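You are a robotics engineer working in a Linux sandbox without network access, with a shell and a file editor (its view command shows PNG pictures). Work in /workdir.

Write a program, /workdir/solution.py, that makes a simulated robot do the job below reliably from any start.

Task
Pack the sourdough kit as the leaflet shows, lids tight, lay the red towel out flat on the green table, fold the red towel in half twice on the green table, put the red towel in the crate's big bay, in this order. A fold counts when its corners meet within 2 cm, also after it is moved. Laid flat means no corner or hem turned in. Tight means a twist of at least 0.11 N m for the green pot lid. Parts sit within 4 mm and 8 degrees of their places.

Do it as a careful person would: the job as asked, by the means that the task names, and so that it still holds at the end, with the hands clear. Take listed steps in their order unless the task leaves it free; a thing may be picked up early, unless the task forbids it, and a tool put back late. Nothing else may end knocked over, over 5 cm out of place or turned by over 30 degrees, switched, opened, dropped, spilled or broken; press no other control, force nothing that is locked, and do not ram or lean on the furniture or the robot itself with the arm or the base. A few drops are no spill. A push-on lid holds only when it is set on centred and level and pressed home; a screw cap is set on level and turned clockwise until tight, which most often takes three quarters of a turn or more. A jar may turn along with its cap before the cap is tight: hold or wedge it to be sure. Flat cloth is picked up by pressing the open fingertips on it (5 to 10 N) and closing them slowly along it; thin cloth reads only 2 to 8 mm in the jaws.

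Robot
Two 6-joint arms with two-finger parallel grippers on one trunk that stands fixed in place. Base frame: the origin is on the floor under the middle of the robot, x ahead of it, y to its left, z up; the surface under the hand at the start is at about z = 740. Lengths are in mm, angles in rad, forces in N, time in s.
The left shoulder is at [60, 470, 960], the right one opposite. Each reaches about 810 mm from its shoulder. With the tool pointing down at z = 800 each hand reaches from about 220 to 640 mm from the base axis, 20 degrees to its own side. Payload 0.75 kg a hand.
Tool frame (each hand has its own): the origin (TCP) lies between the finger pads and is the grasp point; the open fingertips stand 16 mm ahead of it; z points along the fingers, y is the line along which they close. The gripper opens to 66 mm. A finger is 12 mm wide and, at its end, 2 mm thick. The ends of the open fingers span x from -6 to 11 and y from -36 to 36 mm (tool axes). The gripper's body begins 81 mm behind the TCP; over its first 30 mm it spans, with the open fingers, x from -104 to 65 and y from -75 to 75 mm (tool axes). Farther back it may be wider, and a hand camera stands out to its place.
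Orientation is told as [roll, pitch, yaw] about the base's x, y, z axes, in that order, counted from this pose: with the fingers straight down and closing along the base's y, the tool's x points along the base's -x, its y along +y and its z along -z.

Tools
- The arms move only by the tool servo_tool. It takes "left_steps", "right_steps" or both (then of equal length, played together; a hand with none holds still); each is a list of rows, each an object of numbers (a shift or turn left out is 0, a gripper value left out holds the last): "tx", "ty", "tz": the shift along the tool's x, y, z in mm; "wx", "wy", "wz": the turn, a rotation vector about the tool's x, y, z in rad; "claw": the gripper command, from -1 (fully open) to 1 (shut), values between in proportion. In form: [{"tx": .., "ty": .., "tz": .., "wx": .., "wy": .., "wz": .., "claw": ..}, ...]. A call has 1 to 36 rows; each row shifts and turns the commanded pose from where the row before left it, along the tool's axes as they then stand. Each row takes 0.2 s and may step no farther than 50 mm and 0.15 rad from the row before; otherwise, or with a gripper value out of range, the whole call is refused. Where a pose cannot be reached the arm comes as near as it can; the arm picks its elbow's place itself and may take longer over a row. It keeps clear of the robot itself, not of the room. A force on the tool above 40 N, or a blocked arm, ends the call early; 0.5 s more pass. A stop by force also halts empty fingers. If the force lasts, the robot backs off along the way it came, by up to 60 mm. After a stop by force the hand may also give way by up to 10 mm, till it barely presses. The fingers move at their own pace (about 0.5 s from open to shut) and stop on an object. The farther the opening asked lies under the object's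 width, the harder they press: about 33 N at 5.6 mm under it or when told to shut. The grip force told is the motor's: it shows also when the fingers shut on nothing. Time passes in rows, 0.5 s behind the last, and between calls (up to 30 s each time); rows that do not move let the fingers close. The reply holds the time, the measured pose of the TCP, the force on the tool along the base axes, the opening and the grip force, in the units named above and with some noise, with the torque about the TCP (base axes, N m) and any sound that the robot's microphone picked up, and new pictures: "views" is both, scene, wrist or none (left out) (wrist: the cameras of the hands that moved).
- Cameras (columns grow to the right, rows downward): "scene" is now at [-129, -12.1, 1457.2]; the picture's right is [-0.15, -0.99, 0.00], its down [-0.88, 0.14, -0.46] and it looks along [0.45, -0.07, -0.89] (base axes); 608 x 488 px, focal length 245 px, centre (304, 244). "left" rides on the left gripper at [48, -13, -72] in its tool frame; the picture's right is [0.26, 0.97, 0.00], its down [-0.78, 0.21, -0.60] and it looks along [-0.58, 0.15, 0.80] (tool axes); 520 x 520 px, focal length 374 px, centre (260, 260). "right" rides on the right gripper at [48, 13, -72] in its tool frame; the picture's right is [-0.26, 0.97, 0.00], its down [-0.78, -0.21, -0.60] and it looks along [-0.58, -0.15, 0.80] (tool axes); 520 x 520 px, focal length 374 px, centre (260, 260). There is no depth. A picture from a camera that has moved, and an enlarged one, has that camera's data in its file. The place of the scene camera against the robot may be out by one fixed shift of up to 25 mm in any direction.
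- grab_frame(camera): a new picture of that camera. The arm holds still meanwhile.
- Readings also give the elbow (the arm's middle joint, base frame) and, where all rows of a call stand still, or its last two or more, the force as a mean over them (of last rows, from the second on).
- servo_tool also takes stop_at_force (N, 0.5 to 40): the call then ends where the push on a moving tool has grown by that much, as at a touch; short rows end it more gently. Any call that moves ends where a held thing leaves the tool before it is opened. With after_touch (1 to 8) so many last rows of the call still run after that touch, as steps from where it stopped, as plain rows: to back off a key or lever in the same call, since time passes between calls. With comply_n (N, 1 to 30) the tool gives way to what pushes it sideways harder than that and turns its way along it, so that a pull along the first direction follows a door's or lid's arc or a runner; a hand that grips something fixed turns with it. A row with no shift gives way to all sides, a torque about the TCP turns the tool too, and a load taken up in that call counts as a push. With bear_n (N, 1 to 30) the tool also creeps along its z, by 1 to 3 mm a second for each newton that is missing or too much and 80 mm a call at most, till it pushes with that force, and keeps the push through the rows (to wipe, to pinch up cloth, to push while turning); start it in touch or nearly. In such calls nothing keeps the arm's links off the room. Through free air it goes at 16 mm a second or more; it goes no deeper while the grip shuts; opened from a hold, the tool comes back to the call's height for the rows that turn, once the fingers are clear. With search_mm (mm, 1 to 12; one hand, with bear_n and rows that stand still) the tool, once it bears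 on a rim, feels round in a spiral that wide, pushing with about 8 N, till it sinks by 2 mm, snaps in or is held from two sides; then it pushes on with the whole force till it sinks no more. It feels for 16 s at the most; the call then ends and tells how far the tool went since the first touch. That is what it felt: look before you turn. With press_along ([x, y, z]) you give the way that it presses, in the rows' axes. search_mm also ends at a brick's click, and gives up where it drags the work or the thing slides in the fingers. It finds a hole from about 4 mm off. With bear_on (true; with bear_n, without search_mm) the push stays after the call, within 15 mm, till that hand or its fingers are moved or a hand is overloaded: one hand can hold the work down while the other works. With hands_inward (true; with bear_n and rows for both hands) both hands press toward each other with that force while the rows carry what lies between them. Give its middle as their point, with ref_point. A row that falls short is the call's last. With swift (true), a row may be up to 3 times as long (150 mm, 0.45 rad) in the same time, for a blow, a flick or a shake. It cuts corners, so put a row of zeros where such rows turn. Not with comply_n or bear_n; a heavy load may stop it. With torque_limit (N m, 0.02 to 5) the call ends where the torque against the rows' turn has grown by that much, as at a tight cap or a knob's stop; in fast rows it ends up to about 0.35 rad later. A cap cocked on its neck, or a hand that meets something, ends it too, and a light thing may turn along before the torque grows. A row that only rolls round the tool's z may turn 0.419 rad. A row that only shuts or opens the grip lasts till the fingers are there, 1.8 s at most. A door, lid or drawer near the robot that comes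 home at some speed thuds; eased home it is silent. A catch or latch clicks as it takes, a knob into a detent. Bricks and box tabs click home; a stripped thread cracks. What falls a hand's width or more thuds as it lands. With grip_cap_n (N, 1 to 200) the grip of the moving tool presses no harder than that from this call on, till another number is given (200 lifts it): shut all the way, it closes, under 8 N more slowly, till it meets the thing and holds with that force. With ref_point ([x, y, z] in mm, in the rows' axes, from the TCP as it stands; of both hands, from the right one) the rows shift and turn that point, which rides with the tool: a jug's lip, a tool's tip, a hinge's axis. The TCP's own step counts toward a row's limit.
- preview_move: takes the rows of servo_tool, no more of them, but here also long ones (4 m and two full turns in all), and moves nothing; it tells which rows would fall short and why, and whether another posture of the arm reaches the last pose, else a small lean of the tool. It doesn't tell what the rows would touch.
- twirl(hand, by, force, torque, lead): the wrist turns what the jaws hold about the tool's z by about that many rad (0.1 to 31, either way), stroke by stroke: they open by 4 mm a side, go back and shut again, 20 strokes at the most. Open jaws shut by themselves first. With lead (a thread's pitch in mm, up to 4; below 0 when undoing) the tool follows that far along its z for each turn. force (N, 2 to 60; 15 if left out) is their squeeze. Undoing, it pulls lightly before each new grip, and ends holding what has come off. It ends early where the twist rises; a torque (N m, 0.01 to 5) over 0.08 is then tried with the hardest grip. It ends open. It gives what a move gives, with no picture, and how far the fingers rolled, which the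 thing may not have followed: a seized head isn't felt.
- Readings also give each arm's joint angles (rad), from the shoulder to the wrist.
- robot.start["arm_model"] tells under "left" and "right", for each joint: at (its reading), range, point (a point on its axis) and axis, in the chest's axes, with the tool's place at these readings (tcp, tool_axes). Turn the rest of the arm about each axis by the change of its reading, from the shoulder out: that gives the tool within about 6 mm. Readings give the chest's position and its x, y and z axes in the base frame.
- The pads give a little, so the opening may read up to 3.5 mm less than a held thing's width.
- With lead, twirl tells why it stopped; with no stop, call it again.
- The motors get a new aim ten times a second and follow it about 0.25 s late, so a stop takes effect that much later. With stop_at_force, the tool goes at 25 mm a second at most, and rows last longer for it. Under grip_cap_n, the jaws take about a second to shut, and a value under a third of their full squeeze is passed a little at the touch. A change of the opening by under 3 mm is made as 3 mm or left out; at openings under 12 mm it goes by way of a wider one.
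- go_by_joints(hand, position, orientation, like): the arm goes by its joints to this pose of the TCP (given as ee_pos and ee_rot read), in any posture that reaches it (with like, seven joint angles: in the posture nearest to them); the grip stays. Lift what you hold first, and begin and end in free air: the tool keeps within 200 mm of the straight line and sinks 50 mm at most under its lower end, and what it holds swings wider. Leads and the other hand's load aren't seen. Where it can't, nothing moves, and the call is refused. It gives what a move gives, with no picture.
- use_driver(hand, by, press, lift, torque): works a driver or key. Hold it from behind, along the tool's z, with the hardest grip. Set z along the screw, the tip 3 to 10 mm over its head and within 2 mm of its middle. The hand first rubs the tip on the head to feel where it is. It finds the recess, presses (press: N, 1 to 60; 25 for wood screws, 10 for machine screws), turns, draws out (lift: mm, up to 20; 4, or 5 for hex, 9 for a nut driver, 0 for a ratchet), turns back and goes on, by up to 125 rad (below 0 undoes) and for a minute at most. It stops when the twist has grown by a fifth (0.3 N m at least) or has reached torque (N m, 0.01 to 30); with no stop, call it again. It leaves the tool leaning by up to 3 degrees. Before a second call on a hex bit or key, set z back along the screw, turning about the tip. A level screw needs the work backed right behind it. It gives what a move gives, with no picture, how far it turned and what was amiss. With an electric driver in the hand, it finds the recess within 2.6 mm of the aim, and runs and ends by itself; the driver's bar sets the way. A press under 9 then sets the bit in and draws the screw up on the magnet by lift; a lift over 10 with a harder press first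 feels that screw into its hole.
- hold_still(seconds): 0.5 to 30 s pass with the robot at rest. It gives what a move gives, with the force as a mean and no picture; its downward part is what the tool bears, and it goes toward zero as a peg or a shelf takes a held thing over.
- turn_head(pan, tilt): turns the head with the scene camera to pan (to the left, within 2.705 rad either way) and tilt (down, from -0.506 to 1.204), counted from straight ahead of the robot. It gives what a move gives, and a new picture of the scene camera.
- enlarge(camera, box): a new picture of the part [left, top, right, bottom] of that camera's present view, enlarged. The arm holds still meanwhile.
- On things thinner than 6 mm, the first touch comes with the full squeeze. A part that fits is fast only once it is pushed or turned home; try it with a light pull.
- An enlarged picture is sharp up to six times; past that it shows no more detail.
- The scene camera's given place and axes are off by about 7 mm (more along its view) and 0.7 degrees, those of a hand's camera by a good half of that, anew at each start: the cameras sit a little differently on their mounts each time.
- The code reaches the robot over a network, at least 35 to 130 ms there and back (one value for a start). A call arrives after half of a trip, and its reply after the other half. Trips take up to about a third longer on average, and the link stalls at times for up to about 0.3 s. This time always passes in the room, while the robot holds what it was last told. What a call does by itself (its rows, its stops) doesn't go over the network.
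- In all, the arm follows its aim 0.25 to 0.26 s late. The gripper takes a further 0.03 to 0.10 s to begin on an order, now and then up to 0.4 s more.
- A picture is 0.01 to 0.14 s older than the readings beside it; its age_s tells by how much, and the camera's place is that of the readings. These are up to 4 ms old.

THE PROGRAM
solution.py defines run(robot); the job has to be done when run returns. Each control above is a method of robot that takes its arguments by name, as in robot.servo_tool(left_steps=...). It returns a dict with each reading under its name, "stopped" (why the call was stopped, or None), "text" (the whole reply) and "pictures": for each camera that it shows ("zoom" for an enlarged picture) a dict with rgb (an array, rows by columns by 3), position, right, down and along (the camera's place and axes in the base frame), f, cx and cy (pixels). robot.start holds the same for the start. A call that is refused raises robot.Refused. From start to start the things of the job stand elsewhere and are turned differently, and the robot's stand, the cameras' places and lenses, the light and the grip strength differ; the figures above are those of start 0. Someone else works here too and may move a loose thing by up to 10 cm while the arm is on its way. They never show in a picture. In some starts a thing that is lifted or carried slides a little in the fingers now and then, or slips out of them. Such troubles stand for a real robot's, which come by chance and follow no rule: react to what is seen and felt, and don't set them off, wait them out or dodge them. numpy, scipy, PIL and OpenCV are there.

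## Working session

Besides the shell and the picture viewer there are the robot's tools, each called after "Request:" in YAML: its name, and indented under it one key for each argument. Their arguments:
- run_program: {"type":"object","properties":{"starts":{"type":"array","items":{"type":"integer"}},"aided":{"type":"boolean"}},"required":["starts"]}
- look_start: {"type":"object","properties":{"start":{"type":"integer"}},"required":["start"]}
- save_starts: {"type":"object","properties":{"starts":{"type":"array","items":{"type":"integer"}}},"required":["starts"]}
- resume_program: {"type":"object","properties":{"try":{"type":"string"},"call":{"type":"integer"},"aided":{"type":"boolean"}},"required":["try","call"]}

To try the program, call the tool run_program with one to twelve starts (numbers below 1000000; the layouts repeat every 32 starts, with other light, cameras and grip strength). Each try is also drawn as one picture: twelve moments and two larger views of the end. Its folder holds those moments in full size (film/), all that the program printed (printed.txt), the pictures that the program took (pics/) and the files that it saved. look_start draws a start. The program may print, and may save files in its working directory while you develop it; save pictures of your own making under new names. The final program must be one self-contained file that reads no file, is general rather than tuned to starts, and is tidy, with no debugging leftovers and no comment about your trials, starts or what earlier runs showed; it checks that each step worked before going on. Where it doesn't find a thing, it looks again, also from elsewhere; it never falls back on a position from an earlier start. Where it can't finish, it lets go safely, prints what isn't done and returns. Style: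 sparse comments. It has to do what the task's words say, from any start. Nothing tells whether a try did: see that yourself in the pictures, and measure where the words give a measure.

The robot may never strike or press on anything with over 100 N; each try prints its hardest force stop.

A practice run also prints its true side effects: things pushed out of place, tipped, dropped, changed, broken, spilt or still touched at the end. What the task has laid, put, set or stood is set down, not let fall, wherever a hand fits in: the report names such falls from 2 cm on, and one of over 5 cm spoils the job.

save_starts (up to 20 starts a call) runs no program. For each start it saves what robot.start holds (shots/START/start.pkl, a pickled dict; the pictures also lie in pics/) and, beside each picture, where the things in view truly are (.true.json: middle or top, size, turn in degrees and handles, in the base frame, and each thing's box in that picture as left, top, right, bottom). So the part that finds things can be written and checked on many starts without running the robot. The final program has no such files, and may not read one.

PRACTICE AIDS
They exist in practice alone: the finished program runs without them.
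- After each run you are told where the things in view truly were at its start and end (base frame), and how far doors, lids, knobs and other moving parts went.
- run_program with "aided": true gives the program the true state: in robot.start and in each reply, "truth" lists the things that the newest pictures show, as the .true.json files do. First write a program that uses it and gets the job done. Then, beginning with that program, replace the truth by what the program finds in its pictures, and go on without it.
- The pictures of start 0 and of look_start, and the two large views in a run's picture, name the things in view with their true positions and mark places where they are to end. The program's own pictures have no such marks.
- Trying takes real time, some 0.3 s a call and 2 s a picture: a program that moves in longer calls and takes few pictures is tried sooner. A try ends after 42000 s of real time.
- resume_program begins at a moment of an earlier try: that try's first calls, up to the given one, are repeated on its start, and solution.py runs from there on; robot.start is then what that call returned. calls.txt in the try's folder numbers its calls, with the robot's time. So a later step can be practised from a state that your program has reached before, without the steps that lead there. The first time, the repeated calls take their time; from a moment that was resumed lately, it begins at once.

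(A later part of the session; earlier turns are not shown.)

```bash
cd /workdir && wc -l src/* && sed -n 1,330p src/75_fold.py
```

```text
    96 src/10_geom.py
   415 src/20_view.py
    40 src/30_kin.py
   272 src/40_rig.py
   362 src/50_scene.py
    88 src/55_plan.py
   529 src/60_kit.py
   150 src/70_towel.py
   615 src/75_fold.py
    52 src/90_run.py
  2619 total
# ---------------------------------------------------------------- handling the towel

GAPE = 50.0
ONE_LAYER, TWO_LAYERS = 0.8, 2.75  # the least widths of pinches
Grasp = collections.namedtuple('Grasp', 'point way play')  # the fingers close along way, give or take play degrees


def tip_grasp(tip):
    """A pinch with the outer fingertip just inside the tip; at a true corner it closes across the long hem."""
    if tip.hem is None:
        return Grasp(tip.point - (GAPE / 2 + 10) * tip.out, -tip.out, 40 if tip.angle < 75 * DEG else 90)
    side = -np.sqrt(2) * tip.out - tip.hem
    way = unit(side + 0.18 * tip.hem)
    return Grasp(tip.point + 14 * tip.hem + 6 * side + GAPE / 2 * way, way, 20)


def limb(arm, T):
    """Points of the hand and the forearm."""
    q = arm.joints(T)
    elbow = arm.shoulder + spin(q[0] * Z) @ spin(q[1] * Y) @ UPPER
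    core = np.vstack([np.linspace(carry(T, -110 * Z), wrist(T), 4), np.linspace(wrist(T), elbow, 10)])
    return np.vstack([carry(T, hand_points(GAPE))] + [core + 35 * way for way in (X, Y, Z, -X, -Y, -Z)])


class Hands:
    """Pinches, carries and lets go of cloth."""

    def __init__(self, rig, scene):
        self.rig, self.scene = rig, scene
        self.holding = []  # the latest last

    def span(self):
        return norm(self.holding[0].tip - self.holding[-1].tip)

    def move(self, *legs, speed=210.0, rest=0):
        arrived = self.rig.go(*legs, speed=speed, rest=rest, touching=len(legs[0]) > 1)
        log('  moved', arrived, [(arm.side, arm.miss(T), arm.width, int(180 - tilt(T) / DEG), self.rig.reply[arm.side + '_ft_force']) for arm, T in legs[-1].items()])  #DBG
        if not arrived:
            self.jaws(self.holding, [0])
        if any(arm.width < ONE_LAYER for arm in self.holding):
            raise Trouble('the towel slipped out of the fingers')
        if not arrived:
            self.rig.go(legs[-1], speed=speed / 2)

    def jaws(self, arms, widths, shifts=None):
        """Takes the fingers through the widths, briskly if the hands shift meanwhile; tells whether they got to the end."""
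        rows = {arm: [{'claw': float(1 - 2 * width / OPEN)} for width in widths] for arm in arms}
        for arm, shift in (shifts or {}).items():
            path = [shifted(arm.aim, (k + 1) / len(widths) * shift) for k in range(len(widths))]
            for row, step in zip(rows[arm], arm.rows(path)):
                row.update(step)
        return self.rig.play(rows)

    def bear(self, poses, force):
        self.rig.follow({arm: arm.path(shifted(T, 8 * Z), 90) + arm.path(arm.pressing(force, T), 70, shifted(T, 8 * Z))
                         for arm, T in poses.items()}, touching=True)

    def approach(self, poses, gape):
        if any(arm.strain(T) > 1.1 for arm, T in poses.items()):
            raise Trouble('the towel cannot be reached')
        self.jaws(poses, [gape])
        Relief(self.scene, 'towel').travel({arm: shifted(T, 40 * Z) for arm, T in poses.items()}, 0)

    def level(self):
        """Touches the table with each fingertip, to learn at which roll both bear alike."""
        relief, poses, heights = Relief(self.scene), {}, []
        for arm in self.rig.arms:
            spots = [pose([x, arm.sign * y, TABLE], downward(-arm.sign * 60 * DEG)) @ pose(-TIP)
                     for x in range(350, 540, 30) for y in range(120, 440, 30) if abs(arm.sign * y - self.scene.table.foot[1]) < 540]
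            poses[arm] = min(spots, key=lambda T: relief.cost(arm, shifted(T, Z), hand_points(OPEN)))
        self.jaws(poses, [OPEN])
        relief.travel({arm: shifted(T, 20 * Z) for arm, T in poses.items()}, 0)
        for side in (1, -1):
            tip = TIP + side * (OPEN / 2 + 2) * Y
            self.bear({arm: T @ pose(tip, spin(side * 3 * DEG * X)) @ pose(-tip) for arm, T in poses.items()}, 9)
            heights.append([carry(arm.tool, tip)[2] for arm in poses])
        for arm, roll in zip(poses, np.subtract(*heights) / (OPEN + 4)):
            log('level', arm.side, '%.2f' % (roll / DEG), heights, arm.tip)  #DBG
            arm.correct_roll(roll * (abs(roll) < 1.5 * DEG))
        self.withdraw(poses, 130)

    def gather(self, poses, ways, gape, force):
        """The outer fingertips gather the cloth along the ways, or with no way both do, slowly."""
        shut = {arm: shifted(T, gape / 2 * ways[arm]) for arm, T in poses.items()}
        for _ in range(3):
            shifts = {arm: gape / 2 * ways[arm] for arm in poses if ways[arm].any()}
            self.bear({arm: shifted(T, -shifts.get(arm, 0)) for arm, T in shut.items()}, force)
            if self.jaws(poses, np.linspace(gape, 0, 2 + int(gape / (5 if shifts else 9)))[1:], shifts):
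                break
            gape = max(arm.width for arm in poses)
        else:
            self.jaws(poses, [0])
        for arm, T in shut.items(): log('pinch', arm.side, carry(T, TIP), 'lean %.0f' % (180 - tilt(T) / DEG), arm.miss(T), arm.width, gape, force)  #DBG
        return shut

    def pinch(self, poses, ways, gape, forces=(9,), least=ONE_LAYER):
        """Tries with each of the forces till all hands have caught cloth of the least width; tells whether they did."""
        thin = poses
        for again, force in enumerate(forces):
            if again:
                self.bear(thin, 12)
                self.jaws(thin, np.linspace(12, gape, 4))
            shut = self.gather(thin, ways, gape, force)
            self.rig.go({arm: shifted(T, 12 * Z) for arm, T in shut.items()}, speed=50)
            log('  raised', [(arm.side, arm.width) for arm in poses])  #DBG
            thin = {arm: T for arm, T in poses.items() if arm.width < least}
            if not thin:
                break
        self.holding += poses
        return not thin

    def smooth_out(self, poses, ways, gape, pull=0):
        """Opens the fingers while they bear down, the outer ones against the ways, which spreads the pleats again.

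        Before that they draw the cloth between the hands taut by pull."""
        self.bear(poses, 6)
        if pull:
            self.rig.follow({arm: arm.path(arm.pressing(6, shifted(T, -pull * ways[arm])), 40, arm.aim)
                             for arm, T in poses.items()}, touching=True)
            log('  pulled', pull, [(arm.side, arm.miss(T)) for arm, T in poses.items()])  #DBG
        self.jaws(poses, np.linspace(12, gape, 6), {arm: -(gape / 2 + 4) * way for arm, way in ways.items()})
        log('  smoothed', [(arm.side, arm.miss(T), arm.width) for arm, T in poses.items()])  #DBG
        self.withdraw(poses)

    def slip_off(self, way, by=18):
        """The leading fingers open a little, and the others tip the pleat over that way."""
        self.jaws(self.holding, (12, 16, 16), {arm: 5 * way for arm in self.holding})
        self.rig.go({arm: shifted(arm.tool, 9 * Z) for arm in self.holding})
        self.jaws(self.holding, (20, 25, 30), {arm: (by + 7) * way for arm in self.holding})
        self.jaws(self.holding, (30, 30, GAPE), {arm: 40 * Z for arm in self.holding})
        self.withdraw(self.holding)

    def let_go(self, arms):
        """Lowers what these hands hold, and opens them there."""
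        relief, goals = Relief(self.scene, 'towel'), {}
        for arm in set(arms) & set(self.holding):
            room = -relief.depths(carry(arm.tool, hand_points(GAPE)))[2]
            if room > 30:
                goals[arm] = reaching(arm, arm.tip - (room - 15) * Z, arm.tool[:3, :3])
        if goals:
            self.rig.go(goals)
        self.jaws(arms, [GAPE])
        self.withdraw(arms)

    def withdraw(self, arms, rise=20):
        self.holding = [arm for arm in self.holding if arm not in arms]
        raised = {arm: shifted(arm.tool, rise * Z) for arm in arms}
        self.rig.go(raised, {arm: T @ pose(-40 * Z) for arm, T in raised.items()}, speed=130)
        self.rig.park(arms)


class Drape:
    """The towel as both hands hold it on a line, with cloth that long hanging from them.

    The line is given by its middle and by the bearing across it, away from the robot."""

    def __init__(self, hands, length, edge=0, gape=GAPE, **pinching):
        self.hands, self.arms, self.gape, self.pinching = hands, hands.rig.arms, gape, pinching
        self.length, self.drop, self.edge = length, length + 12, edge
        self.middle = self.angle = self.span = None
        self.flung = False

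    def poses(self, middle, angle, wider=0):
        along = heading(angle + np.pi / 2)
        return {arm: self.hand(arm, middle + arm.sign * (self.span / 2 + wider) * along, angle) for arm in self.arms}

    def hand(self, arm, point, angle):
        """Close together the hands lean apart, the nearer one more. On the table the fingertips stay level."""
        lean = np.interp(self.span, (170, 290), (1, 0)) * (25 + 9 * arm.sign * np.sin(angle))
        yaw = angle - arm.sign * np.pi / 2
        R = spin(5 * DEG * self.edge * heading(angle - np.pi / 2)) @ downward(yaw, lean * DEG)
        if point[2] < TABLE + 4:
            return reaching(arm, point, R, 0, yaw + np.pi * (np.cos(yaw - arm.radial(point)) < 0), 0.88)
        spare = (30 if self.flung and point[2] > TABLE + 80 else 10) * heading(arm.radial(point))
        return shifted(reaching(arm, point + spare, R, 0, angle if self.flung else None, 0.8), -spare)

    def ways(self):
        return {arm: self.edge * heading(self.angle) for arm in self.arms}

    def approach(self, left, right):
        self.middle, self.span = np.r_[(left + right)[:2] / 2, TABLE + 2], max(norm(left - right), 130)
        self.angle = bearing(np.cross(left - right, Z))
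        if any(arm.strain(T) > 1.1 for arm, T in self.poses(self.middle, self.angle).items()):
            raise Trouble('the towel cannot be reached')
        self.hands.approach(self.poses(self.middle + 30 * Z, self.angle, 30 * (self.span < 250)), self.gape)

    def pick_up(self):
        poses, ways = self.poses(self.middle, self.angle), self.ways()
        self.hands.move({arm: shifted(T, 35 * Z) for arm, T in poses.items()}, speed=120)
        held = self.hands.pinch(poses, ways, self.gape, **self.pinching)
        left, right = (carry(poses[arm], TIP) + self.gape / 2 * ways[arm] for arm in self.arms)
        self.middle, self.span = (left + right) / 2 + 12 * Z, norm(left - right)
        if held:
            self.span *= 1.022
            self.sweep(self.middle, self.angle, *[(0.3 * z * self.edge, z) for z in (70, self.drop + 40)])
        else:
            self.smooth_out()
        return held

    def sweep(self, origin, angle, *offsets, speed=150, rest=0):
        """Takes the line through places given by how far they lie behind and above the origin."""
        legs = []
        for behind, above in offsets:
            middle = origin + behind * heading(angle) + above * Z
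            count = int(max(norm(middle - self.middle) / (0.2 * speed), abs(angle - self.angle) / 0.09)) + 2
            legs += list(map(self.poses, np.linspace(self.middle, middle, count), np.linspace(self.angle, angle, count)))[1:]
            self.middle, self.angle = middle, angle
        self.hands.move(*legs, speed=240, rest=rest)

    def comb(self):
        """Draws the hanging cloth over the edge of the plate, so that all its hems curl away from the robot."""
        drop, back = self.drop, 10 * np.sqrt(self.drop - 25)
        snap(self.hands.rig, 'lifted')  #DBG
        self.sweep(np.array([PLATE[0], 0, PLATE[1]]), 0, (50, drop - 55), (-back, drop - 50), (20 - back, drop + 15), (90, drop + 15))

    def lay(self, end, angle, lead, edge=NEAR):
        """Lays the cloth down toward the end, where that edge is to be.

        It lands too far off by lead and is drawn up low over the ground, which makes all its layers taut."""
        drop = self.drop
        landing = [(drop - 22, drop + 55), (drop, drop + 40), (drop, drop + 7), (drop - 55, drop - 25),
                   (.45 * drop - 5, .63 * drop), (.18 * drop - 5, .33 * drop), (10, 24), (-2, 8), (-lead, 7)]
        landing = np.add(landing, (lead, 0)) * (edge, 1)
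        self.sweep(end, angle, landing[0])
        self.sweep(end, angle, *landing[1:3], speed=100, rest=2)
        snap(self.hands.rig, 'hung')  #DBG
        self.sweep(end, angle, *landing[3:], speed=120)
        snap(self.hands.rig, 'laid')  #DBG

    def fling(self, end):
        """Swings the cloth away and draws it briskly down to the end, so that all its layers land trailing."""
        swing = np.array([(50, 1.08), (155, 1.08), (260, 1.04), (142, .7), (42, .28), (15, .19)]) * (1, self.drop)
        self.flung = True
        self.sweep(end, 0, swing[0] + (0, 25), swing[0], rest=3)
        snap(self.hands.rig, 'hung')  #DBG
        middles = [end + (behind, 0, above) for behind, above in swing[1:]]
        legs = [self.poses(middle, 0) for middle in middles]
        self.hands.rig.follow({arm: [leg[arm] for leg in legs] for arm in self.arms}, touching=True, swift=True)
        log('  flung', self.hands.rig.reply['time_s'], [(arm.miss(T), arm.width) for arm, T in legs[-1].items()])  #DBG
        self.middle = middles[-1]
        self.sweep(end, 0, (4, 12), (-6, 7), speed=80)
        snap(self.hands.rig, 'laid')  #DBG

    def smooth_out(self):
        self.span -= 4
        self.hands.smooth_out(self.poses(np.r_[self.middle[:2], TABLE + 2], self.angle), self.ways(), self.gape)


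class Sheet(Drape):
    """The open towel, held by the corners of its near or its far edge. Far out the hands lean off the leaflet."""

    turned_over = False

    def hand(self, arm, point, angle):
        yaw = angle + arm.sign * self.edge * (135 if self.turned_over else 45) * DEG
        toward = yaw if self.edge == FAR and not self.turned_over else None
        return reaching(arm, point, downward(yaw), np.interp(point[0], (430, 520), (0, 22)), toward)

    def ways(self):
        return {arm: self.edge * heading(self.angle - arm.sign * self.edge * 45 * DEG) for arm in self.arms}

    def stretch(self):
        """Moves the hands apart till the hem holds them back."""
        while self.span < min(self.hands.span() + 8, LONG - 60):
            self.span += 12
            self.sweep(self.middle, self.angle, (0, 0))
        log('stretched', self.span, self.hands.span())  #DBG
        self.span = self.hands.span() + 2


class Folder:
    """Works in a lane of the table to the left of the crate; its origin is the middle of the flat towel's near hem."""

    def __init__(self, rig, scene):
        self.rig, self.scene, self.hands = rig, scene, Hands(rig, scene)
        self.folds = 0
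        self.by_hem = False  # whether the latest grip was meant for the end of a hem

    @property
    def origin(self):
        crate = carry(self.scene.crate.T, CRATE_CORNERS)[:, 1].max()
        return np.array([max(self.scene.table.foot[0] - 340, 268), np.clip(crate + 245, 30, 120), TABLE])

    def picture(self):
        lane = self.origin + [[-25, -400, 0], [-25, 400, 0], [480, 0, 0]]
        return self.rig.overview(np.vstack([lane, GRID[self.scene.towel > 0]]), 1040)

    def look(self, height=2):
        return Outline(self.picture(), TABLE + height)

    def pinching(self, arm, grasp, relief):
        """The cost and the tool pose of the best way to make that pinch."""
        others = [cKDTree(limb(other, other.tool)) for other in self.hands.holding if other is not arm]
        options = []
        for half, off in itertools.product((-90, 90), range(-grasp.play, grasp.play + 1, 10)):
            yaw = bearing(grasp.way) + (half + off) * DEG
            for least in (0, 14, 28):
                T = reaching(arm, grasp.point, downward(yaw), least, yaw)
                cost = relief.cost(arm, shifted(T, 6 * Z), hand_points(GAPE), 35) / 3 + abs(off) + (180 - tilt(T) / DEG) / 2
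                cramped = any(arm.strain(shifted(T, side * OPEN / 2 * T[:3, 1] - 12 * Z)) > 0.95 for side in (1, -1))
                astride = relief.depths(carry(T, np.linspace(TIP - OPEN / 2 * Y, TIP + OPEN / 2 * Y, 12)))[2] > 10
                if cost < np.inf and not cramped and not astride and all(other.query(limb(arm, T))[0].min() > 20 for other in others):
                    options.append((cost + 15 * abs(wrap(yaw - arm.radial(grasp.point))), T))
                    break
        return min(options, key=first, default=(np.inf, None))

    def pinch(self, plan):
        """Pinches the towel where plan(outline) says, farther in after each miss."""
        relief = Relief(self.scene, 'towel')
        for gape in (GAPE, GAPE + 8, OPEN):
            poses, ways = {}, {}
            for arm, grasp in plan(self.look()).items():
                point = grasp.point + 0.7 * (gape - GAPE) * grasp.way
                cost, poses[arm] = self.pinching(arm, grasp._replace(point=point), relief)
                if cost == np.inf:
                    raise Trouble('the towel cannot be reached')
                ways[arm] = poses[arm][:3, 1] * np.sign(poses[arm][:3, 1] @ grasp.way)
            self.hands.approach(poses, gape)
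            if self.hands.pinch(poses, ways, gape):
                return
            self.hands.let_go(poses)
        raise Trouble('the fingers miss the towel')

    def first_grip(self, outline):
        """The handiest tip."""
        relief = Relief(self.scene, 'towel')
        tips = sorted(outline.tips, key=lambda tip: tip.angle)[:3]
        tips += [outline.extreme(way)._replace(angle=np.pi, hem=None) for way in (Y, -Y, -X)]
        middle = outline.points.mean(0)
        tips += [Tip((middle + point) / 2 - 35 * X, -X, 2 * np.pi, None) for point in (middle, *outline.middles())]
```

```bash
cd /workdir && sed -n 330,615p src/75_fold.py
```

```text
        tips += [Tip((middle + point) / 2 - 35 * X, -X, 2 * np.pi, None) for point in (middle, *outline.middles())]
        _, arm, tip = min(((self.pinching(arm, tip_grasp(tip), relief)[0] / 3 + tip.angle / DEG + 30 * (tip.hem is None)
                            + 100 * (tip.point[0] < 265), arm, tip) for arm in self.rig.arms for tip in tips), key=first)
        return {arm: tip_grasp(tip)}

    def peel(self):
        """Takes just the top layer of the folded towel, near its own corners, which lie at the far left."""
        def plan(outline):
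            tip = outline.extreme(unit(X + Y))
            return {arm: Grasp(tip.point - inside * tip.out + 2.5 * self.folds * Z, -tip.out, 30)}

        arm = self.rig.left
        for inside in (55, 75, 90):
            if self.hands.holding:
                self.hands.let_go([arm])
            self.pinch(plan)
            if arm.width < TWO_LAYERS:
                return

    def regrip(self, outline):
        """A hand that holds a long hem which lies on top keeps it, and the other hand takes its end.

        Failing that, the latest grip is kept, and the other hand takes the trailing corner on its side.
        Where two grips close together did not open the towel, it first hangs from one of them again."""
        holding, span, relief = self.hands.holding, self.hands.span(), Relief(self.scene, 'towel')
        close = 0 < span < LONG
        if close and outline.lies_open():
            return self.hands.let_go(self.rig.arms)
        other = dict(itertools.permutations(self.rig.arms))
        ends = [(outline.hem_end(keeper.tip), keeper) for keeper in holding if not (close and self.by_hem)]
        options = [(self.pinching(other[keeper], tip_grasp(end), relief)[0], end, keeper) for end, keeper in ends if end]
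        _, end, keeper = min([(np.inf, None, holding[-1])] + options, key=first)
        arm, self.by_hem = other[keeper], bool(end)
        log('REGRIP', arm.side, bool(end), [int(min(o[0], 999)) for o in options])  #DBG
        if arm in holding:
            self.hands.let_go([arm])
            if close and not end:
                return
        self.pinch(lambda outline: {arm: tip_grasp(outline.hem_end(keeper.tip) or end if end else outline.trailing(arm))})

    def hanging(self, x, ys, z, least=0):
        return {arm: reaching(arm, np.array([x, y, TABLE + max(z, 15)]), downward(-arm.sign * 50 * DEG), least)
                for arm, y in ys.items()}

    def stretch(self):
        """Moves the hands apart till the towel holds them back; returns their places across the lane."""
        middle, span = self.origin[1], max(self.hands.span(), 200)
        while span < 520:
            self.hands.move(self.hanging(430, {arm: middle + arm.sign * span / 2 for arm in self.rig.arms}, 420))
            if self.hands.span() < span - 8:
                break
            span += 20
        log('span', span, self.hands.span())  #DBG
        return {arm: middle + arm.sign * (self.hands.span() / 2 + 1) for arm in self.rig.arms}

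    def hanging_length(self):
        try:
            outline, top = self.look(), self.hands.holding[0].tip
        except Trouble:
            return 200  # too short to hang into the picture
        eye, lowest = outline.view.eye, outline.extreme(-X).point
        bottom = eye + (lowest - eye) * (top[0] - 8 - eye[0]) / (lowest[0] - eye[0])
        log('length', top[2] - bottom[2], top)  #DBG
        return np.clip(top[2] - bottom[2], 150, 490)

    def trail(self):
        """Lets the towel hang and draws it away over the table, so that its lowest part trails toward the robot."""
        holding, self.scene.towel[:] = self.hands.holding, 0
        top = max(arm.tip[2] for arm in holding) + 60
        self.hands.move({arm: reaching(arm, np.r_[arm.tip[:2], top], arm.tool[:3, :3]) for arm in holding})
        if len(holding) == 1:
            lanes = [{holding[0]: holding[0].sign * y} for y in (70, 0, 0, 40, 130)]
            self.hands.move(self.hanging(390, lanes.pop(0), 540), rest=3)
        else:
            lanes = [self.stretch()] * 4
        length = self.hanging_length()
        self.hands.move(self.hanging(232, lanes[0], length + 35), rest=3)
        self.hands.move(*[self.hanging(x, ys, length + z, 24)
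                          for (x, z), ys in zip(((240, 15), (410, -65), (583, -290)), lanes[1:])], speed=160)

    def lift(self, drape, plan, height=2):
        """Lifts the towel by the two points that plan(outline, deeper) gives, farther in after each miss."""
        for deeper in (0, 2, 4, 6):
            outline = self.look(height)
            drape.approach(*plan(outline, deeper))
            if outline.has_moved(self.picture()):
                log('MOVED')  #DBG
                self.rig.park()
            elif drape.pick_up():
                return drape
        raise Trouble('the fingers miss the towel')

    def spread(self, outline, held, edge):
        """Lifts the towel by the corners of one edge and lays it out so that they form that or the other edge."""
        def plan(outline, deeper):
            left, right = (tip.point for tip in outline.ends(held))
            along = (26 + deeper) * unit(left - right)
            return np.array([left - along, right + along]) + held * np.cross(along, Z)

        depth = SHORT if held == edge else np.clip(outline.sides[1::2].max(), SHORT - 50, SHORT)
        sheet = self.lift(Sheet(self.hands, depth - 44, held), plan)
        if outline.hem(held)[0] < LONG - 12:
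            sheet.stretch()
        sheet.turned_over = held != edge
        if edge == NEAR:
            sheet.comb()
        sheet.lay(self.origin + (44 if edge == NEAR else depth - 44) * X, 0, 5, edge)
        if sheet.turned_over:
            self.hands.let_go(self.rig.arms)
        else:
            sheet.smooth_out()

    def iron(self, outline, corners, pull=0, height=2):
        """Strokes flat a corner for each hand: the inner fingertip pins the cloth, the outer one skims over it."""
        relief, poses, ways = Relief(self.scene, 'towel'), {}, {}
        for k in corners:
            arm, corner, lack = self.rig.arms[k < 2], outline.corners[k], outline.lacks()[k]
            way = unit(outline.corners.mean(0) - corner)
            inside = np.clip(lack + max(44, lack + 8), 56, 130)
            cost, T = self.pinching(arm, Grasp(corner + (inside - 35) * way, way, 30), relief)
            if cost < np.inf and all(norm(gap(T, other)[:3]) > 220 for other in poses.values()):
                ways[arm] = way = unit(T[:3, 1] * (T[:3, 1] @ way))
                poses[arm] = pose(corner + inside * way, spin(3 * DEG * np.cross(Z, way)) @ T[:3, :3]) @ pose(-TIP)
        if not poses:
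            return outline
        self.hands.approach(poses, 0)
        self.hands.smooth_out(poses, ways, 62, pull * (len(poses) == 2))
        return self.look(height)

    def smooth(self, outline, landed):
        """Irons the corners of the edge that landed last; a towel in shape is drawn taut and ironed crosswise."""
        if not outline.measures(LONG, SHORT, 32):
            return self.iron(outline, [k for k in ((0, 3) if landed == NEAR else (1, 2)) if outline.ears()[k]])
        for pair in ([0, 2], [1, 3]):
            slack = np.hypot(LONG, SHORT) - norm(np.subtract(*outline.corners[pair]))
            lacks = outline.lacks()
            outline = self.iron(outline, pair, np.clip(slack / 2, 0, 12) + 5)
            outline = self.iron(outline, [k for k in pair if outline.ears()[k] and outline.lacks()[k] < lacks[k] - 5])
        return outline

    def neaten(self, outline):
        """Lifts the open towel by a sound edge and lays it out anew; tells whether it got flat.

        A corner that neither ironing nor combing brings out is tucked under, so the towel is then turned over."""
        moves = [(FAR, FAR)]
        while True:
            landed = -moves[-1][1]
            outline = self.smooth(outline, landed)
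            ears = outline.ears()
            log('NEATEN', landed, ears, outline.is_whole(NEAR), outline.is_whole(FAR), '%.0f' % outline.hem(landed)[0], outline.is_flat())  #DBG
            hems = [outline.hem(edge)[0] for edge in (landed, -landed)]
            hopeless = outline.area < 0.55 or hems[0] < 0.7 * LONG or len(moves) > (2 if max(hems) < LONG - 40 else 6)
            if outline.is_flat() or hopeless:
                return outline.is_flat()
            large = ears & (outline.lacks() > 15)
            if outline.is_whole(NEAR) and not large[[0, 3]].any() and moves[-2:] != [(NEAR, NEAR)] * 2:
                moves.append((NEAR, NEAR))
            elif ears.any() and outline.measures(LONG, SHORT, 20) and moves[-1] != (FAR, NEAR):
                moves.append((FAR, NEAR))
            else:
                moves.append((landed, landed))
            log('SPREAD', {(1, 1): 'N', (-1, 1): 'X', (-1, -1): 'F'}[moves[-1]])  #DBG
            self.spread(outline, *moves[-1])
            outline = self.look()

    def flatten(self, deadline):
        setbacks = 0
        while self.rig.reply['time_s'] < deadline and setbacks < 5:
            try:
                outline = self.look()
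                if self.hands.holding:
                    self.regrip(outline)
                elif self.folds and not setbacks:
                    self.peel()
                elif outline.lies_open() and self.neaten(outline):
                    return
                else:
                    self.pinch(self.first_grip)
                setbacks = self.folds = 0
            except Trouble:
                log('TROUBLE', _sys.exc_info()[1])  #DBG
                keepers = [arm for arm in self.hands.holding if arm.width > ONE_LAYER and not setbacks][:1]
                self.hands.let_go([arm for arm in self.rig.arms if arm not in keepers])
                setbacks += 1
                if not keepers:
                    self.scene.survey()
            while self.hands.holding:
                try:
                    self.trail()
                    break
                except Trouble:
                    log('TROUBLE', _sys.exc_info()[1])  #DBG
                    self.hands.let_go(sorted(self.hands.holding, key=lambda arm: arm.width)[:1])
        raise Trouble('the towel does not lie flat')

    def take_off_crate(self):
        """Moves the towel to the lane if it lies in or on the crate."""
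        if (footprint(carry(self.scene.crate.T, 0.9 * CRATE_CORNERS)) * self.scene.towel > 0).sum() > 200:
            self.pinch(self.first_grip)
            arm, self.folds = self.hands.holding[0], 0
            way = (min(arm.tip[0], 480), arm.tip[1], 200), (380, 0, 400), (400, 110, 200)
            self.hands.move(*[self.hanging(x, {arm: y}, z) for x, y, z in way])
            self.hands.let_go([arm])
            self.scene.survey()

    def halve(self, drape, sides, margins, extra):
        """Lifts the towel by the middles of two sides, so that both halves hang.

        The half that will lie below goes round the fingertips, so it is given a little extra length."""
        def plan(outline, deeper):
            left, right = outline.middles()[sides]
            along = unit(left - right)
            return np.array([left - (margins[0] + deeper) * along, right + margins[1] * along]) + extra * np.cross(along, Z)

        return self.lift(drape, plan, 3)

    def fold_lengthwise(self):
        """Leaves the doubled towel aslant, so that each hand reaches the middle of one long side."""
        x, angle, gape = max(self.origin[0] + 52, 355), 25 * DEG, 56
        drape = self.halve(Drape(self.hands, (SHORT - gape) / 2, gape=gape), [3, 1], (18, 18), 3)
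        drape.comb()
        drape.lay(np.array([x, 0.4 * x - 50, TABLE]) + gape / 2 * heading(angle), angle, 15)
        self.hands.slip_off(-heading(angle))
        self.folds = 1
        outline = self.iron(self.look(4), [1, 2], height=4)
        log('fold1', np.int32(outline.stripe_depths(*outline.corners[[1, 2]])), outline.ears(), outline.is_whole(FAR))  #DBG
        if not outline.is_halved():
            raise Trouble('the first fold is uneven')

    def fold_across(self):
        """Leaves the new crease toward the robot. To catch both layers takes a firm push."""
        drape = Drape(self.hands, (LONG - GAPE) / 2, forces=(20, 23, 26), least=TWO_LAYERS + 0.2)
        self.halve(drape, [2, 0], (24, 12), 6)
        drape.comb()
        drape.fling(np.array([self.origin[0] + 42, 40, TABLE]))
        both_layers = self.rig.left.width > TWO_LAYERS
        self.hands.slip_off(-X)
        self.folds = 2
        if not (self.look(8).is_quartered(13) and both_layers):
            raise Trouble('the second fold is uneven')

    def towing(self, arm, T, way):
        """The tool poses that tow the folded towel, held at the edge that faces that way, over the wall into the bay."""
        C, angle, past = self.scene.crate.T, bearing(way), -np.inf
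        axle, path = carry(T, TIP) - 130 * way, []
        while past < 196:
            turn = wrap(bearing(carry(C, (carry(inverse(C), axle)[1] - 110) * Y) - axle) - angle)
            angle += np.clip(turn, -0.1, 0.1)
            axle = axle + 14 * heading(angle) * (abs(turn) < 0.3)
            point = axle + 130 * heading(angle)
            past = 195 - carry(inverse(C), point)[1]
            point[2] = TABLE + np.interp(past, (-110, -30, 25, 80, 130, 196), (14, 85, 85, 52, 42, 13))
            path.append(reaching(arm, point, spin((angle - bearing(way)) * Z) @ T[:3, :3]))
        return path

    def tow(self, arm, outline, facing, deeper):
        """Pinches the middle of the crease that faces about that way, and tows the towel into the bay."""
        sides = zip(np.roll(outline.corners, 1, 0), outline.corners)
        way, middle = max(((np.cross(unit(b - a), Z), (a + b) / 2) for a, b in sides), key=lambda side: side[0] @ facing)
        R = spin(8 * DEG * np.cross(Z, way)) @ downward(bearing(way) + np.pi / 2)
        T = reaching(arm, middle - (34 + deeper) * way - 12 * Z, R, 0, bearing(way) + np.pi / 2, 0.8)
        T = shifted(T, GAPE / 2 * way)
        self.hands.approach({arm: T}, GAPE)
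        if outline.has_moved(self.picture()) or not self.hands.pinch({arm: T}, {arm: -way}, GAPE, least=TWO_LAYERS + 0.2):
            raise Trouble('the fingers miss the folded towel')
        self.hands.move(*[{arm: T} for T in self.towing(arm, pose(arm.tip, R) @ pose(-TIP), way)], speed=160)
        snap(self.rig, 'towed')  #DBG
        self.hands.slip_off(-self.scene.crate.T[:3, 1], 12)

    def stow(self):
        arm, facing = self.rig.right, -X
        for deeper in range(0, 10, 2):
            self.scene.survey()
            outline = self.look(14)
            in_bay = (np.abs(carry(inverse(self.scene.crate.T), outline.points) - Crate.BAY) < 135).all(1)
            if not outline.is_quartered(30 if in_bay.any() else 15) or in_bay.any() != in_bay.all():
                break
            if in_bay.all():
                return
            try:
                self.tow(arm, outline, facing, deeper)
            except Trouble:
                log('TROUBLE', _sys.exc_info()[1])  #DBG
                facing = -arm.tool[:3, 1] if self.hands.holding else facing
                self.hands.let_go([arm])
        raise Trouble('the towel does not lie folded in the bay')
```

```bash
cd /workdir && cat src/70_towel.py src/90_run.py; cat dev/x11.py; cat dev/x13.py; cat dev/x15.py
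```

```text
# ---------------------------------------------------------------- seeing the towel

LONG, SHORT = 393.0, 353.0
STRIPES = 34.0  # their distance from the long hems
NEAR, FAR = 1, -1
Tip = collections.namedtuple('Tip', 'point out angle hem')


def quadrangle(points):
    """The near right, far right, far left and near left corner, from a line fitted to each side."""
    box = np.c_[cv2.boxPoints(cv2.minAreaRect(np.float32(points[:, :2]))), points[:4, 2]]
    box = box[np.argsort([bearing(corner - box.mean(0)) for corner in box])]
    lines = []
    for a, b in zip(np.roll(box, 1, 0), box):
        along, inward = unit(b - a), np.cross(Z, unit(b - a))
        s, depth = (points - a) @ along, (points - a) @ inward
        near = (np.abs(s / norm(b - a) - 0.5) < 0.38) & (depth < 0.4 * depth.max())
        slope, offset = stats.siegelslopes(depth[near], s[near]) if near.sum() > 20 else (0, 0)
        normal = inward - slope * along
        lines.append(np.r_[normal[:2], -offset - normal @ a])
    meets = np.cross(lines, np.roll(lines, -1, 0))
    return np.c_[meets[:, :2] / meets[:, 2:], box[:, 2]]


class Outline:
    """The towel's outline in a scene picture, cast on the plane at z, and its pointed places."""

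    def __init__(self, view, z=TABLE + 2):
        self.red = red = morph(view.tint('red') > 0.5, cv2.MORPH_OPEN, 1)
        pale = (view.tint('table') < 0.3) & (view.rgb[..., 1] > 0.9 * np.median(view.rgb[..., 1]))
        self.view, self.stripes = view, np.float32(pale & ~red & morph(red, cv2.MORPH_CLOSE, 14))
        patches = blobs(morph(red | (self.stripes > 0), cv2.MORPH_CLOSE, 4), 3000)
        if not patches:
            raise Trouble('the towel is not in view')
        pixels = max(cv2.findContours(np.uint8(patches[0]), cv2.RETR_EXTERNAL, cv2.CHAIN_APPROX_NONE)[0], key=len)
        points = ndimage.gaussian_filter1d(view.onto(pixels[:, 0], z), 1.5, axis=0, mode='wrap')
        run = np.r_[0, np.cumsum(norm(np.diff(points, axis=0), axis=1))]
        self.points = np.stack([np.interp(np.arange(0, run[-1], 2.0), run, column) for column in points.T], 1)
        self.area = cv2.contourArea(np.float32(self.points[:, :2])) / (LONG * SHORT)
        self.corners = quadrangle(self.points)
        self.sides = norm(self.corners - np.roll(self.corners, 1, 0), axis=1)  # near, right, far, left
        before, after = (unit(np.roll(self.points, 18 * way, 0) - np.roll(self.points, 3 * way, 0)) for way in (1, -1))
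        angles = np.arctan2(np.cross(after, before)[:, 2], (before * after).sum(1)) % (2 * np.pi)
        bulge = self.points - ndimage.gaussian_filter1d(self.points, 8, axis=0, mode='wrap')
        height = norm(bulge, axis=1) * (angles < 140 * DEG)
        peaks = (height > 2) & (height == ndimage.maximum_filter1d(height, 25, mode='wrap'))
        self.tips = [self.tip(k, -unit(before[k] + after[k]), angles[k]) for k in np.flatnonzero(peaks)]
        show_outline(view, self)  #DBG

    def tip(self, k, out, angle):
        """The stripes run beside the long hem, so they end in the other edge of a true corner."""
        inside = np.roll(self.points, -k, 0) - 9 * out
        before, after = (sample(self.stripes, self.view.project(inside[way * np.arange(4, 23)])).mean() for way in (-1, 1))
        is_corner = abs(before - after) > 0.15 and 60 * DEG < angle < 125 * DEG
        hem = spin(np.sign(before - after) * 135 * DEG * Z) @ out if is_corner else None
        return Tip(self.points[k] + 1.5 * out, out, angle, hem)

    def extreme(self, way):
        """The tip that sticks out farthest that way."""
        point = self.points[(self.points @ way).argmax()]
        close = self.points[norm(self.points - point, axis=1) < 45]
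        return min([tip for tip in self.tips if norm(tip.point - point) < 25]
                   + [Tip(point, unit(point - close.mean(0)), np.pi, None)], key=lambda tip: tip.angle)

    def trailing(self, arm):
        return self.extreme(unit([-1, 0.45 * arm.sign, 0]))

    def hem_end(self, hold):
        """The corner at the other end of the long hem that is held at that point, if its stripes show that it lies on top."""
        start, contour = self.view.onto(self.view.project(hold), self.points[0, 2]), np.float32(self.points[:, :2])
        for patch in blobs(morph(self.stripes, cv2.MORPH_CLOSE, 7), 1500):
            points = self.view.onto(np.argwhere(patch)[:, ::-1], start[2])
            far = norm(points - start, axis=1)
            end = points[far > far.max() - 5].mean(0)
            hem = unit(points[far > far.max() - 100].mean(0) - end)
            spans = far.min() < min(130, far.max() - 170) and 250 < norm(end - hold) < 380
            if spans and hem @ unit(start - end) > 0.75 and end[0] < hold[0] - 90:
                side = min(np.cross(hem, (Z, -Z)), key=lambda side: cv2.pointPolygonTest(contour, (end + 70 * hem + 50 * side)[:2], True))
                corner = Tip(end + STRIPES * side - 2 * hem, unit(side - hem), np.pi / 2, hem)
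                return corner if cv2.pointPolygonTest(contour, corner.point[:2], True) > -12 else corner._replace(point=end + 12 * side)

    def ends(self, edge):
        """The left and the right tip of the near or the far edge."""
        return [self.extreme(unit([-edge, side, 0])) for side in (1, -1)]

    def middles(self):
        """The places on the near, right, far and left side that lie halfway between the very tips of the corners."""
        before, after = (unit(self.corners - np.roll(self.corners, way, 0)) for way in (1, -1))
        tips = np.array([self.points[far > far.max() - 3].mean(0) for far in unit(before + after) @ self.points.T])
        halfway = (tips + np.roll(tips, 1, 0)) / 2
        edge = self.points[cKDTree(self.points).query(halfway, 21)[1]].mean(1)
        return edge + ((halfway - edge) * before).sum(1, keepdims=True) * before

    def has_moved(self, view):
        return (morph(view.tint('red') > 0.5, cv2.MORPH_OPEN, 2) & ~morph(self.red, cv2.MORPH_DILATE, 6)).sum() > 800

    def stripe_depths(self, left, right):
        """How far the stripes lie behind the edge between the two points, at places along it; 0 where none show."""
        edge = self.points[cKDTree(self.points).query(np.linspace(left, right, 16)[1:-1])[1]]
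        depths = np.arange(0, 80, 2.0)
        marks = sample(self.stripes, self.view.project(edge[:, None] + depths[:, None] * np.cross(unit(left - right), Z)))
        return (marks.sum(1) > 3) * (marks @ depths) / (marks.sum(1) + 1e-6)

    def hem(self, edge):
        """The length of that edge, and the depths of the stripes behind it."""
        left, right = (tip.point for tip in self.ends(edge)[::edge])
        return norm(left - right), self.stripe_depths(left, right)

    def lies_open(self):
        """Whether it is spread with a long hem toward the robot, turned in or not."""
        left, right = (tip.point for tip in self.ends(NEAR))
        length, depths = self.hem(NEAR)
        return self.area > 0.55 and length > max(0.7 * LONG, 2.4 * abs(left[0] - right[0])) and (depths > 0).mean() > 0.7

    def is_whole(self, edge):
        """Whether that edge is a long hem in its full length."""
        length, depths = self.hem(edge)
        off = np.abs(depths - STRIPES)
        return abs(length - LONG) < 18 and (off < 9).mean() > 0.75 and (off[depths > 0] < 15).all()

    def lacks(self):
        """How far the cloth stays short of each corner."""
        return cKDTree(self.points).query(self.corners)[0]

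    def ears(self):
        """Which corners are turned in."""
        tips = [self.extreme(unit(corner - self.corners.mean(0))) for corner in self.corners]
        return np.array([tip.angle for tip in tips]) / DEG + self.lacks() > 118

    def flaw(self):
        """How far it strays from a four-sided shape."""
        sides = np.vstack([np.linspace(a, b, 30) for a, b in zip(np.roll(self.corners, 1, 0), self.corners)])
        return cKDTree(self.points).query(sides)[0].max()

    def measures(self, width, depth, tolerance):
        return np.abs(self.sides - (width, depth, width, depth)).max() < tolerance

    def is_halved(self):
        """Layers that lie askew make the open side longer than the crease."""
        return (self.measures(LONG, SHORT / 2 - 3, 10) and self.flaw() < 16 and not self.ears()[1:3].any()
                and self.is_whole(FAR))

    def is_quartered(self, play):
        """Halves that lie askew make it wider than the doubled towel."""
        width, length = sorted(cv2.minAreaRect(np.float32(self.points[:, :2]))[1])
        return width < SHORT / 2 + play and length < LONG / 2 + 10 + play and self.flaw() < 19 and self.area > 0.233

    def is_flat(self):
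        return (self.measures(LONG, SHORT + 3, 15) and self.flaw() < 15 and not self.ears().any()
                and self.is_whole(NEAR) and self.is_whole(FAR))
# ---------------------------------------------------------------- the job

PATIENCE = 3000.0  # seconds after which the towel is not begun again


def put_towel_away(scene, packer, folder):
    """Begins again with laying the towel out whenever a later step comes out wrong."""
    with contextlib.suppress(Trouble):
        packer.set_rest_aside()
        folder.hands.level()
    deadline = scene.rig.reply['time_s'] + PATIENCE
    for tries_left in reversed(range(8)):
        try:
            folder.take_off_crate()
            packer.push_crate_aside()
            checkpoint(scene, 'aside')  #DBG
            folder.flatten(deadline)
            checkpoint(scene, 'flat')  #DBG
            folder.fold_lengthwise()
            checkpoint(scene, 'fold1')  #DBG
            folder.fold_across()
            checkpoint(scene, 'fold2')  #DBG
            return folder.stow()
        except Trouble:
            log('TOWEL TROUBLE', _sys.exc_info()[1])  #DBG
            folder.hands.let_go(scene.rig.arms)
            scene.survey()
            if not tries_left:
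                raise


def run(robot):
    rig = Rig(robot)
    scene = Scene(rig)
    packer, folder = Packer(rig, scene), Folder(rig, scene)
    undone = 'the kit is not packed, and the towel is not folded and put away'
    try:
        scene.survey()
        gauge(scene)  #DBG
        scene.calibrate()
        packer.pack()
        checkpoint(scene, 'packed')  #DBG
        undone = 'the towel is not folded and put away'
        put_towel_away(scene, packer, folder)
        print('Done: the kit is packed, and the folded towel lies in the bay.')
    except Trouble as trouble:
        print(f'Not done: {undone} ({trouble}).')
    try:
        packer.let_go()
        packer.put_rest_back()
    except Trouble as trouble:
        print(f'Not done: tidying up ({trouble}).')
def run(robot):
    _pickle.dump(robot.start, open('start.pkl', 'wb'))
    rig = Rig(robot); s = Scene(rig); p, f = Packer(rig, s), Folder(rig, s)
    DBG.update(cap=160 * 60); real = lambda: _time.time() - DBG['t0']
    try:
        s.survey(); gauge(s); s.calibrate()
        if not attempt(p.pack): attempt(p.let_go); s.parts = list(s.packed)
        log('PACKED', len(s.packed), 'real %.0f' % real()); checkpoint(s, 'packed')
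        for k in range(3):
            log('TOWEL', attempt(lambda: put_towel_away(s, p, f)), 'real %.0f' % real())
            s.survey(); cloth('END')
            for part in s.parts: seated(p, part)
            if real() > DBG["cap"] - 2700: break
        attempt(p.let_go); attempt(p.put_rest_back)
    except Cap: log('CAP')
def clear(rig, s, p):
    for _ in range(2):
        for part in sorted([t for t in s.parts if t.T is not None], key=lambda t: -t.height) + [s.rest]:
            if part.T is None or part.foot[1] > 520: continue
            cost, hold, arm = min(((*p.transfer(p.relief(part), arm, part, part.T), arm) for arm in rig.arms), key=lambda o: o[0] + 40 * (o[2] is rig.right))
            if hold is None: log('CLEAR cannot', part.name); continue
            T = p.relief(part).best_pose(arm, part, part.T, hold, 22)[1]
            arm.grip(part.girth(hold) + 22)
            rig.follow({arm: Relief(s).route(arm, shifted(T, 45 * Z)) + arm.path(T, 90, shifted(T, 45 * Z))})
            arm.grip(0); log('CLEAR', part.name, arm.side, arm.width, 'real %.0f' % (_time.time() - DBG['t0']))
            spot = np.array([340, s.table.foot[1] + arm.sign * 680, TABLE + 150])
            arm.go(shifted(T, 130 * Z), reaching(arm, spot, downward(arm.radial(spot))), speed=240)
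            arm.grip(OPEN); part.T = None
        s.survey()
        left = [t for t in DBG['now'] if t['name'] in list(TRUE_NAMES.values())[1:] + ['scraper rest'] and t['centre'][2] > 700 and t['centre'][1] < 520]
        log('CLEAR left', [(t['name'], t['centre']) for t in left])
        if not left: break
        for part in s.parts:
            if TRUE_NAMES[part.name] not in [t['name'] for t in left]: part.T = None
    s.parts, s.pots, s.lids, s.packed, s.rest.T, s.scraper.was_held, p.set_rest_aside = [], [], [], [s.brush, s.scraper], None, True, lambda: None
_survey = Scene.survey
def survey(self, *a):
    old = dict(DBG['truth']); _survey(self, *a); DBG['now'] = [t for k, t in DBG['truth'].items() if old.get(k) is not t]
Scene.survey = survey
def quarter():
    C = np.array(DBG['truth']['red towel']['own_corners']); return max(norm(a - b) for a in C for b in C)
def again(drape, end, angle, edge):
    log('GAP laid', DBG['V'], '%.0f' % quarter())
    if 20 < quarter() < 70:
        drape.sweep(end, angle, (40 * edge, 100)); drape.fling(end, angle, edge); log('GAP again', DBG['V'], '%.0f' % quarter())
_quartered = Outline.is_quartered
def is_quartered(self):
    log('GAP seen', DBG['V'], '%.0f' % quarter(), _quartered(self)); return quarter() < 60
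Outline.is_quartered = is_quartered
_across = Folder.fold_across
def fold_across(self):
    DBG['V'] = 'AB'[DBG['V'] == 'A']; log('FOLD2', DBG['V'], 'real %.0f' % (_time.time() - DBG['t0'])); return _across(self)
Folder.fold_across = fold_across
def run(robot):
    _pickle.dump(robot.start, open('start.pkl', 'wb'))
    rig = Rig(robot); s = Scene(rig); p, f = Packer(rig, s), Folder(rig, s)
    DBG.update(cap=85 * 60, again=again, V='AB'[identify(robot.start) % 2]); real = lambda: _time.time() - DBG['t0']
    try:
        s.survey(); gauge(s); s.calibrate(); attempt(lambda: clear(rig, s, p))
        for k in range(3):
            log('TOWEL', attempt(lambda: put_towel_away(s, p, f)), 'real %.0f' % real())
            s.survey(); cloth('END')
            if real() > DBG['cap'] - 1200: break
    except Cap: log('CAP')
```

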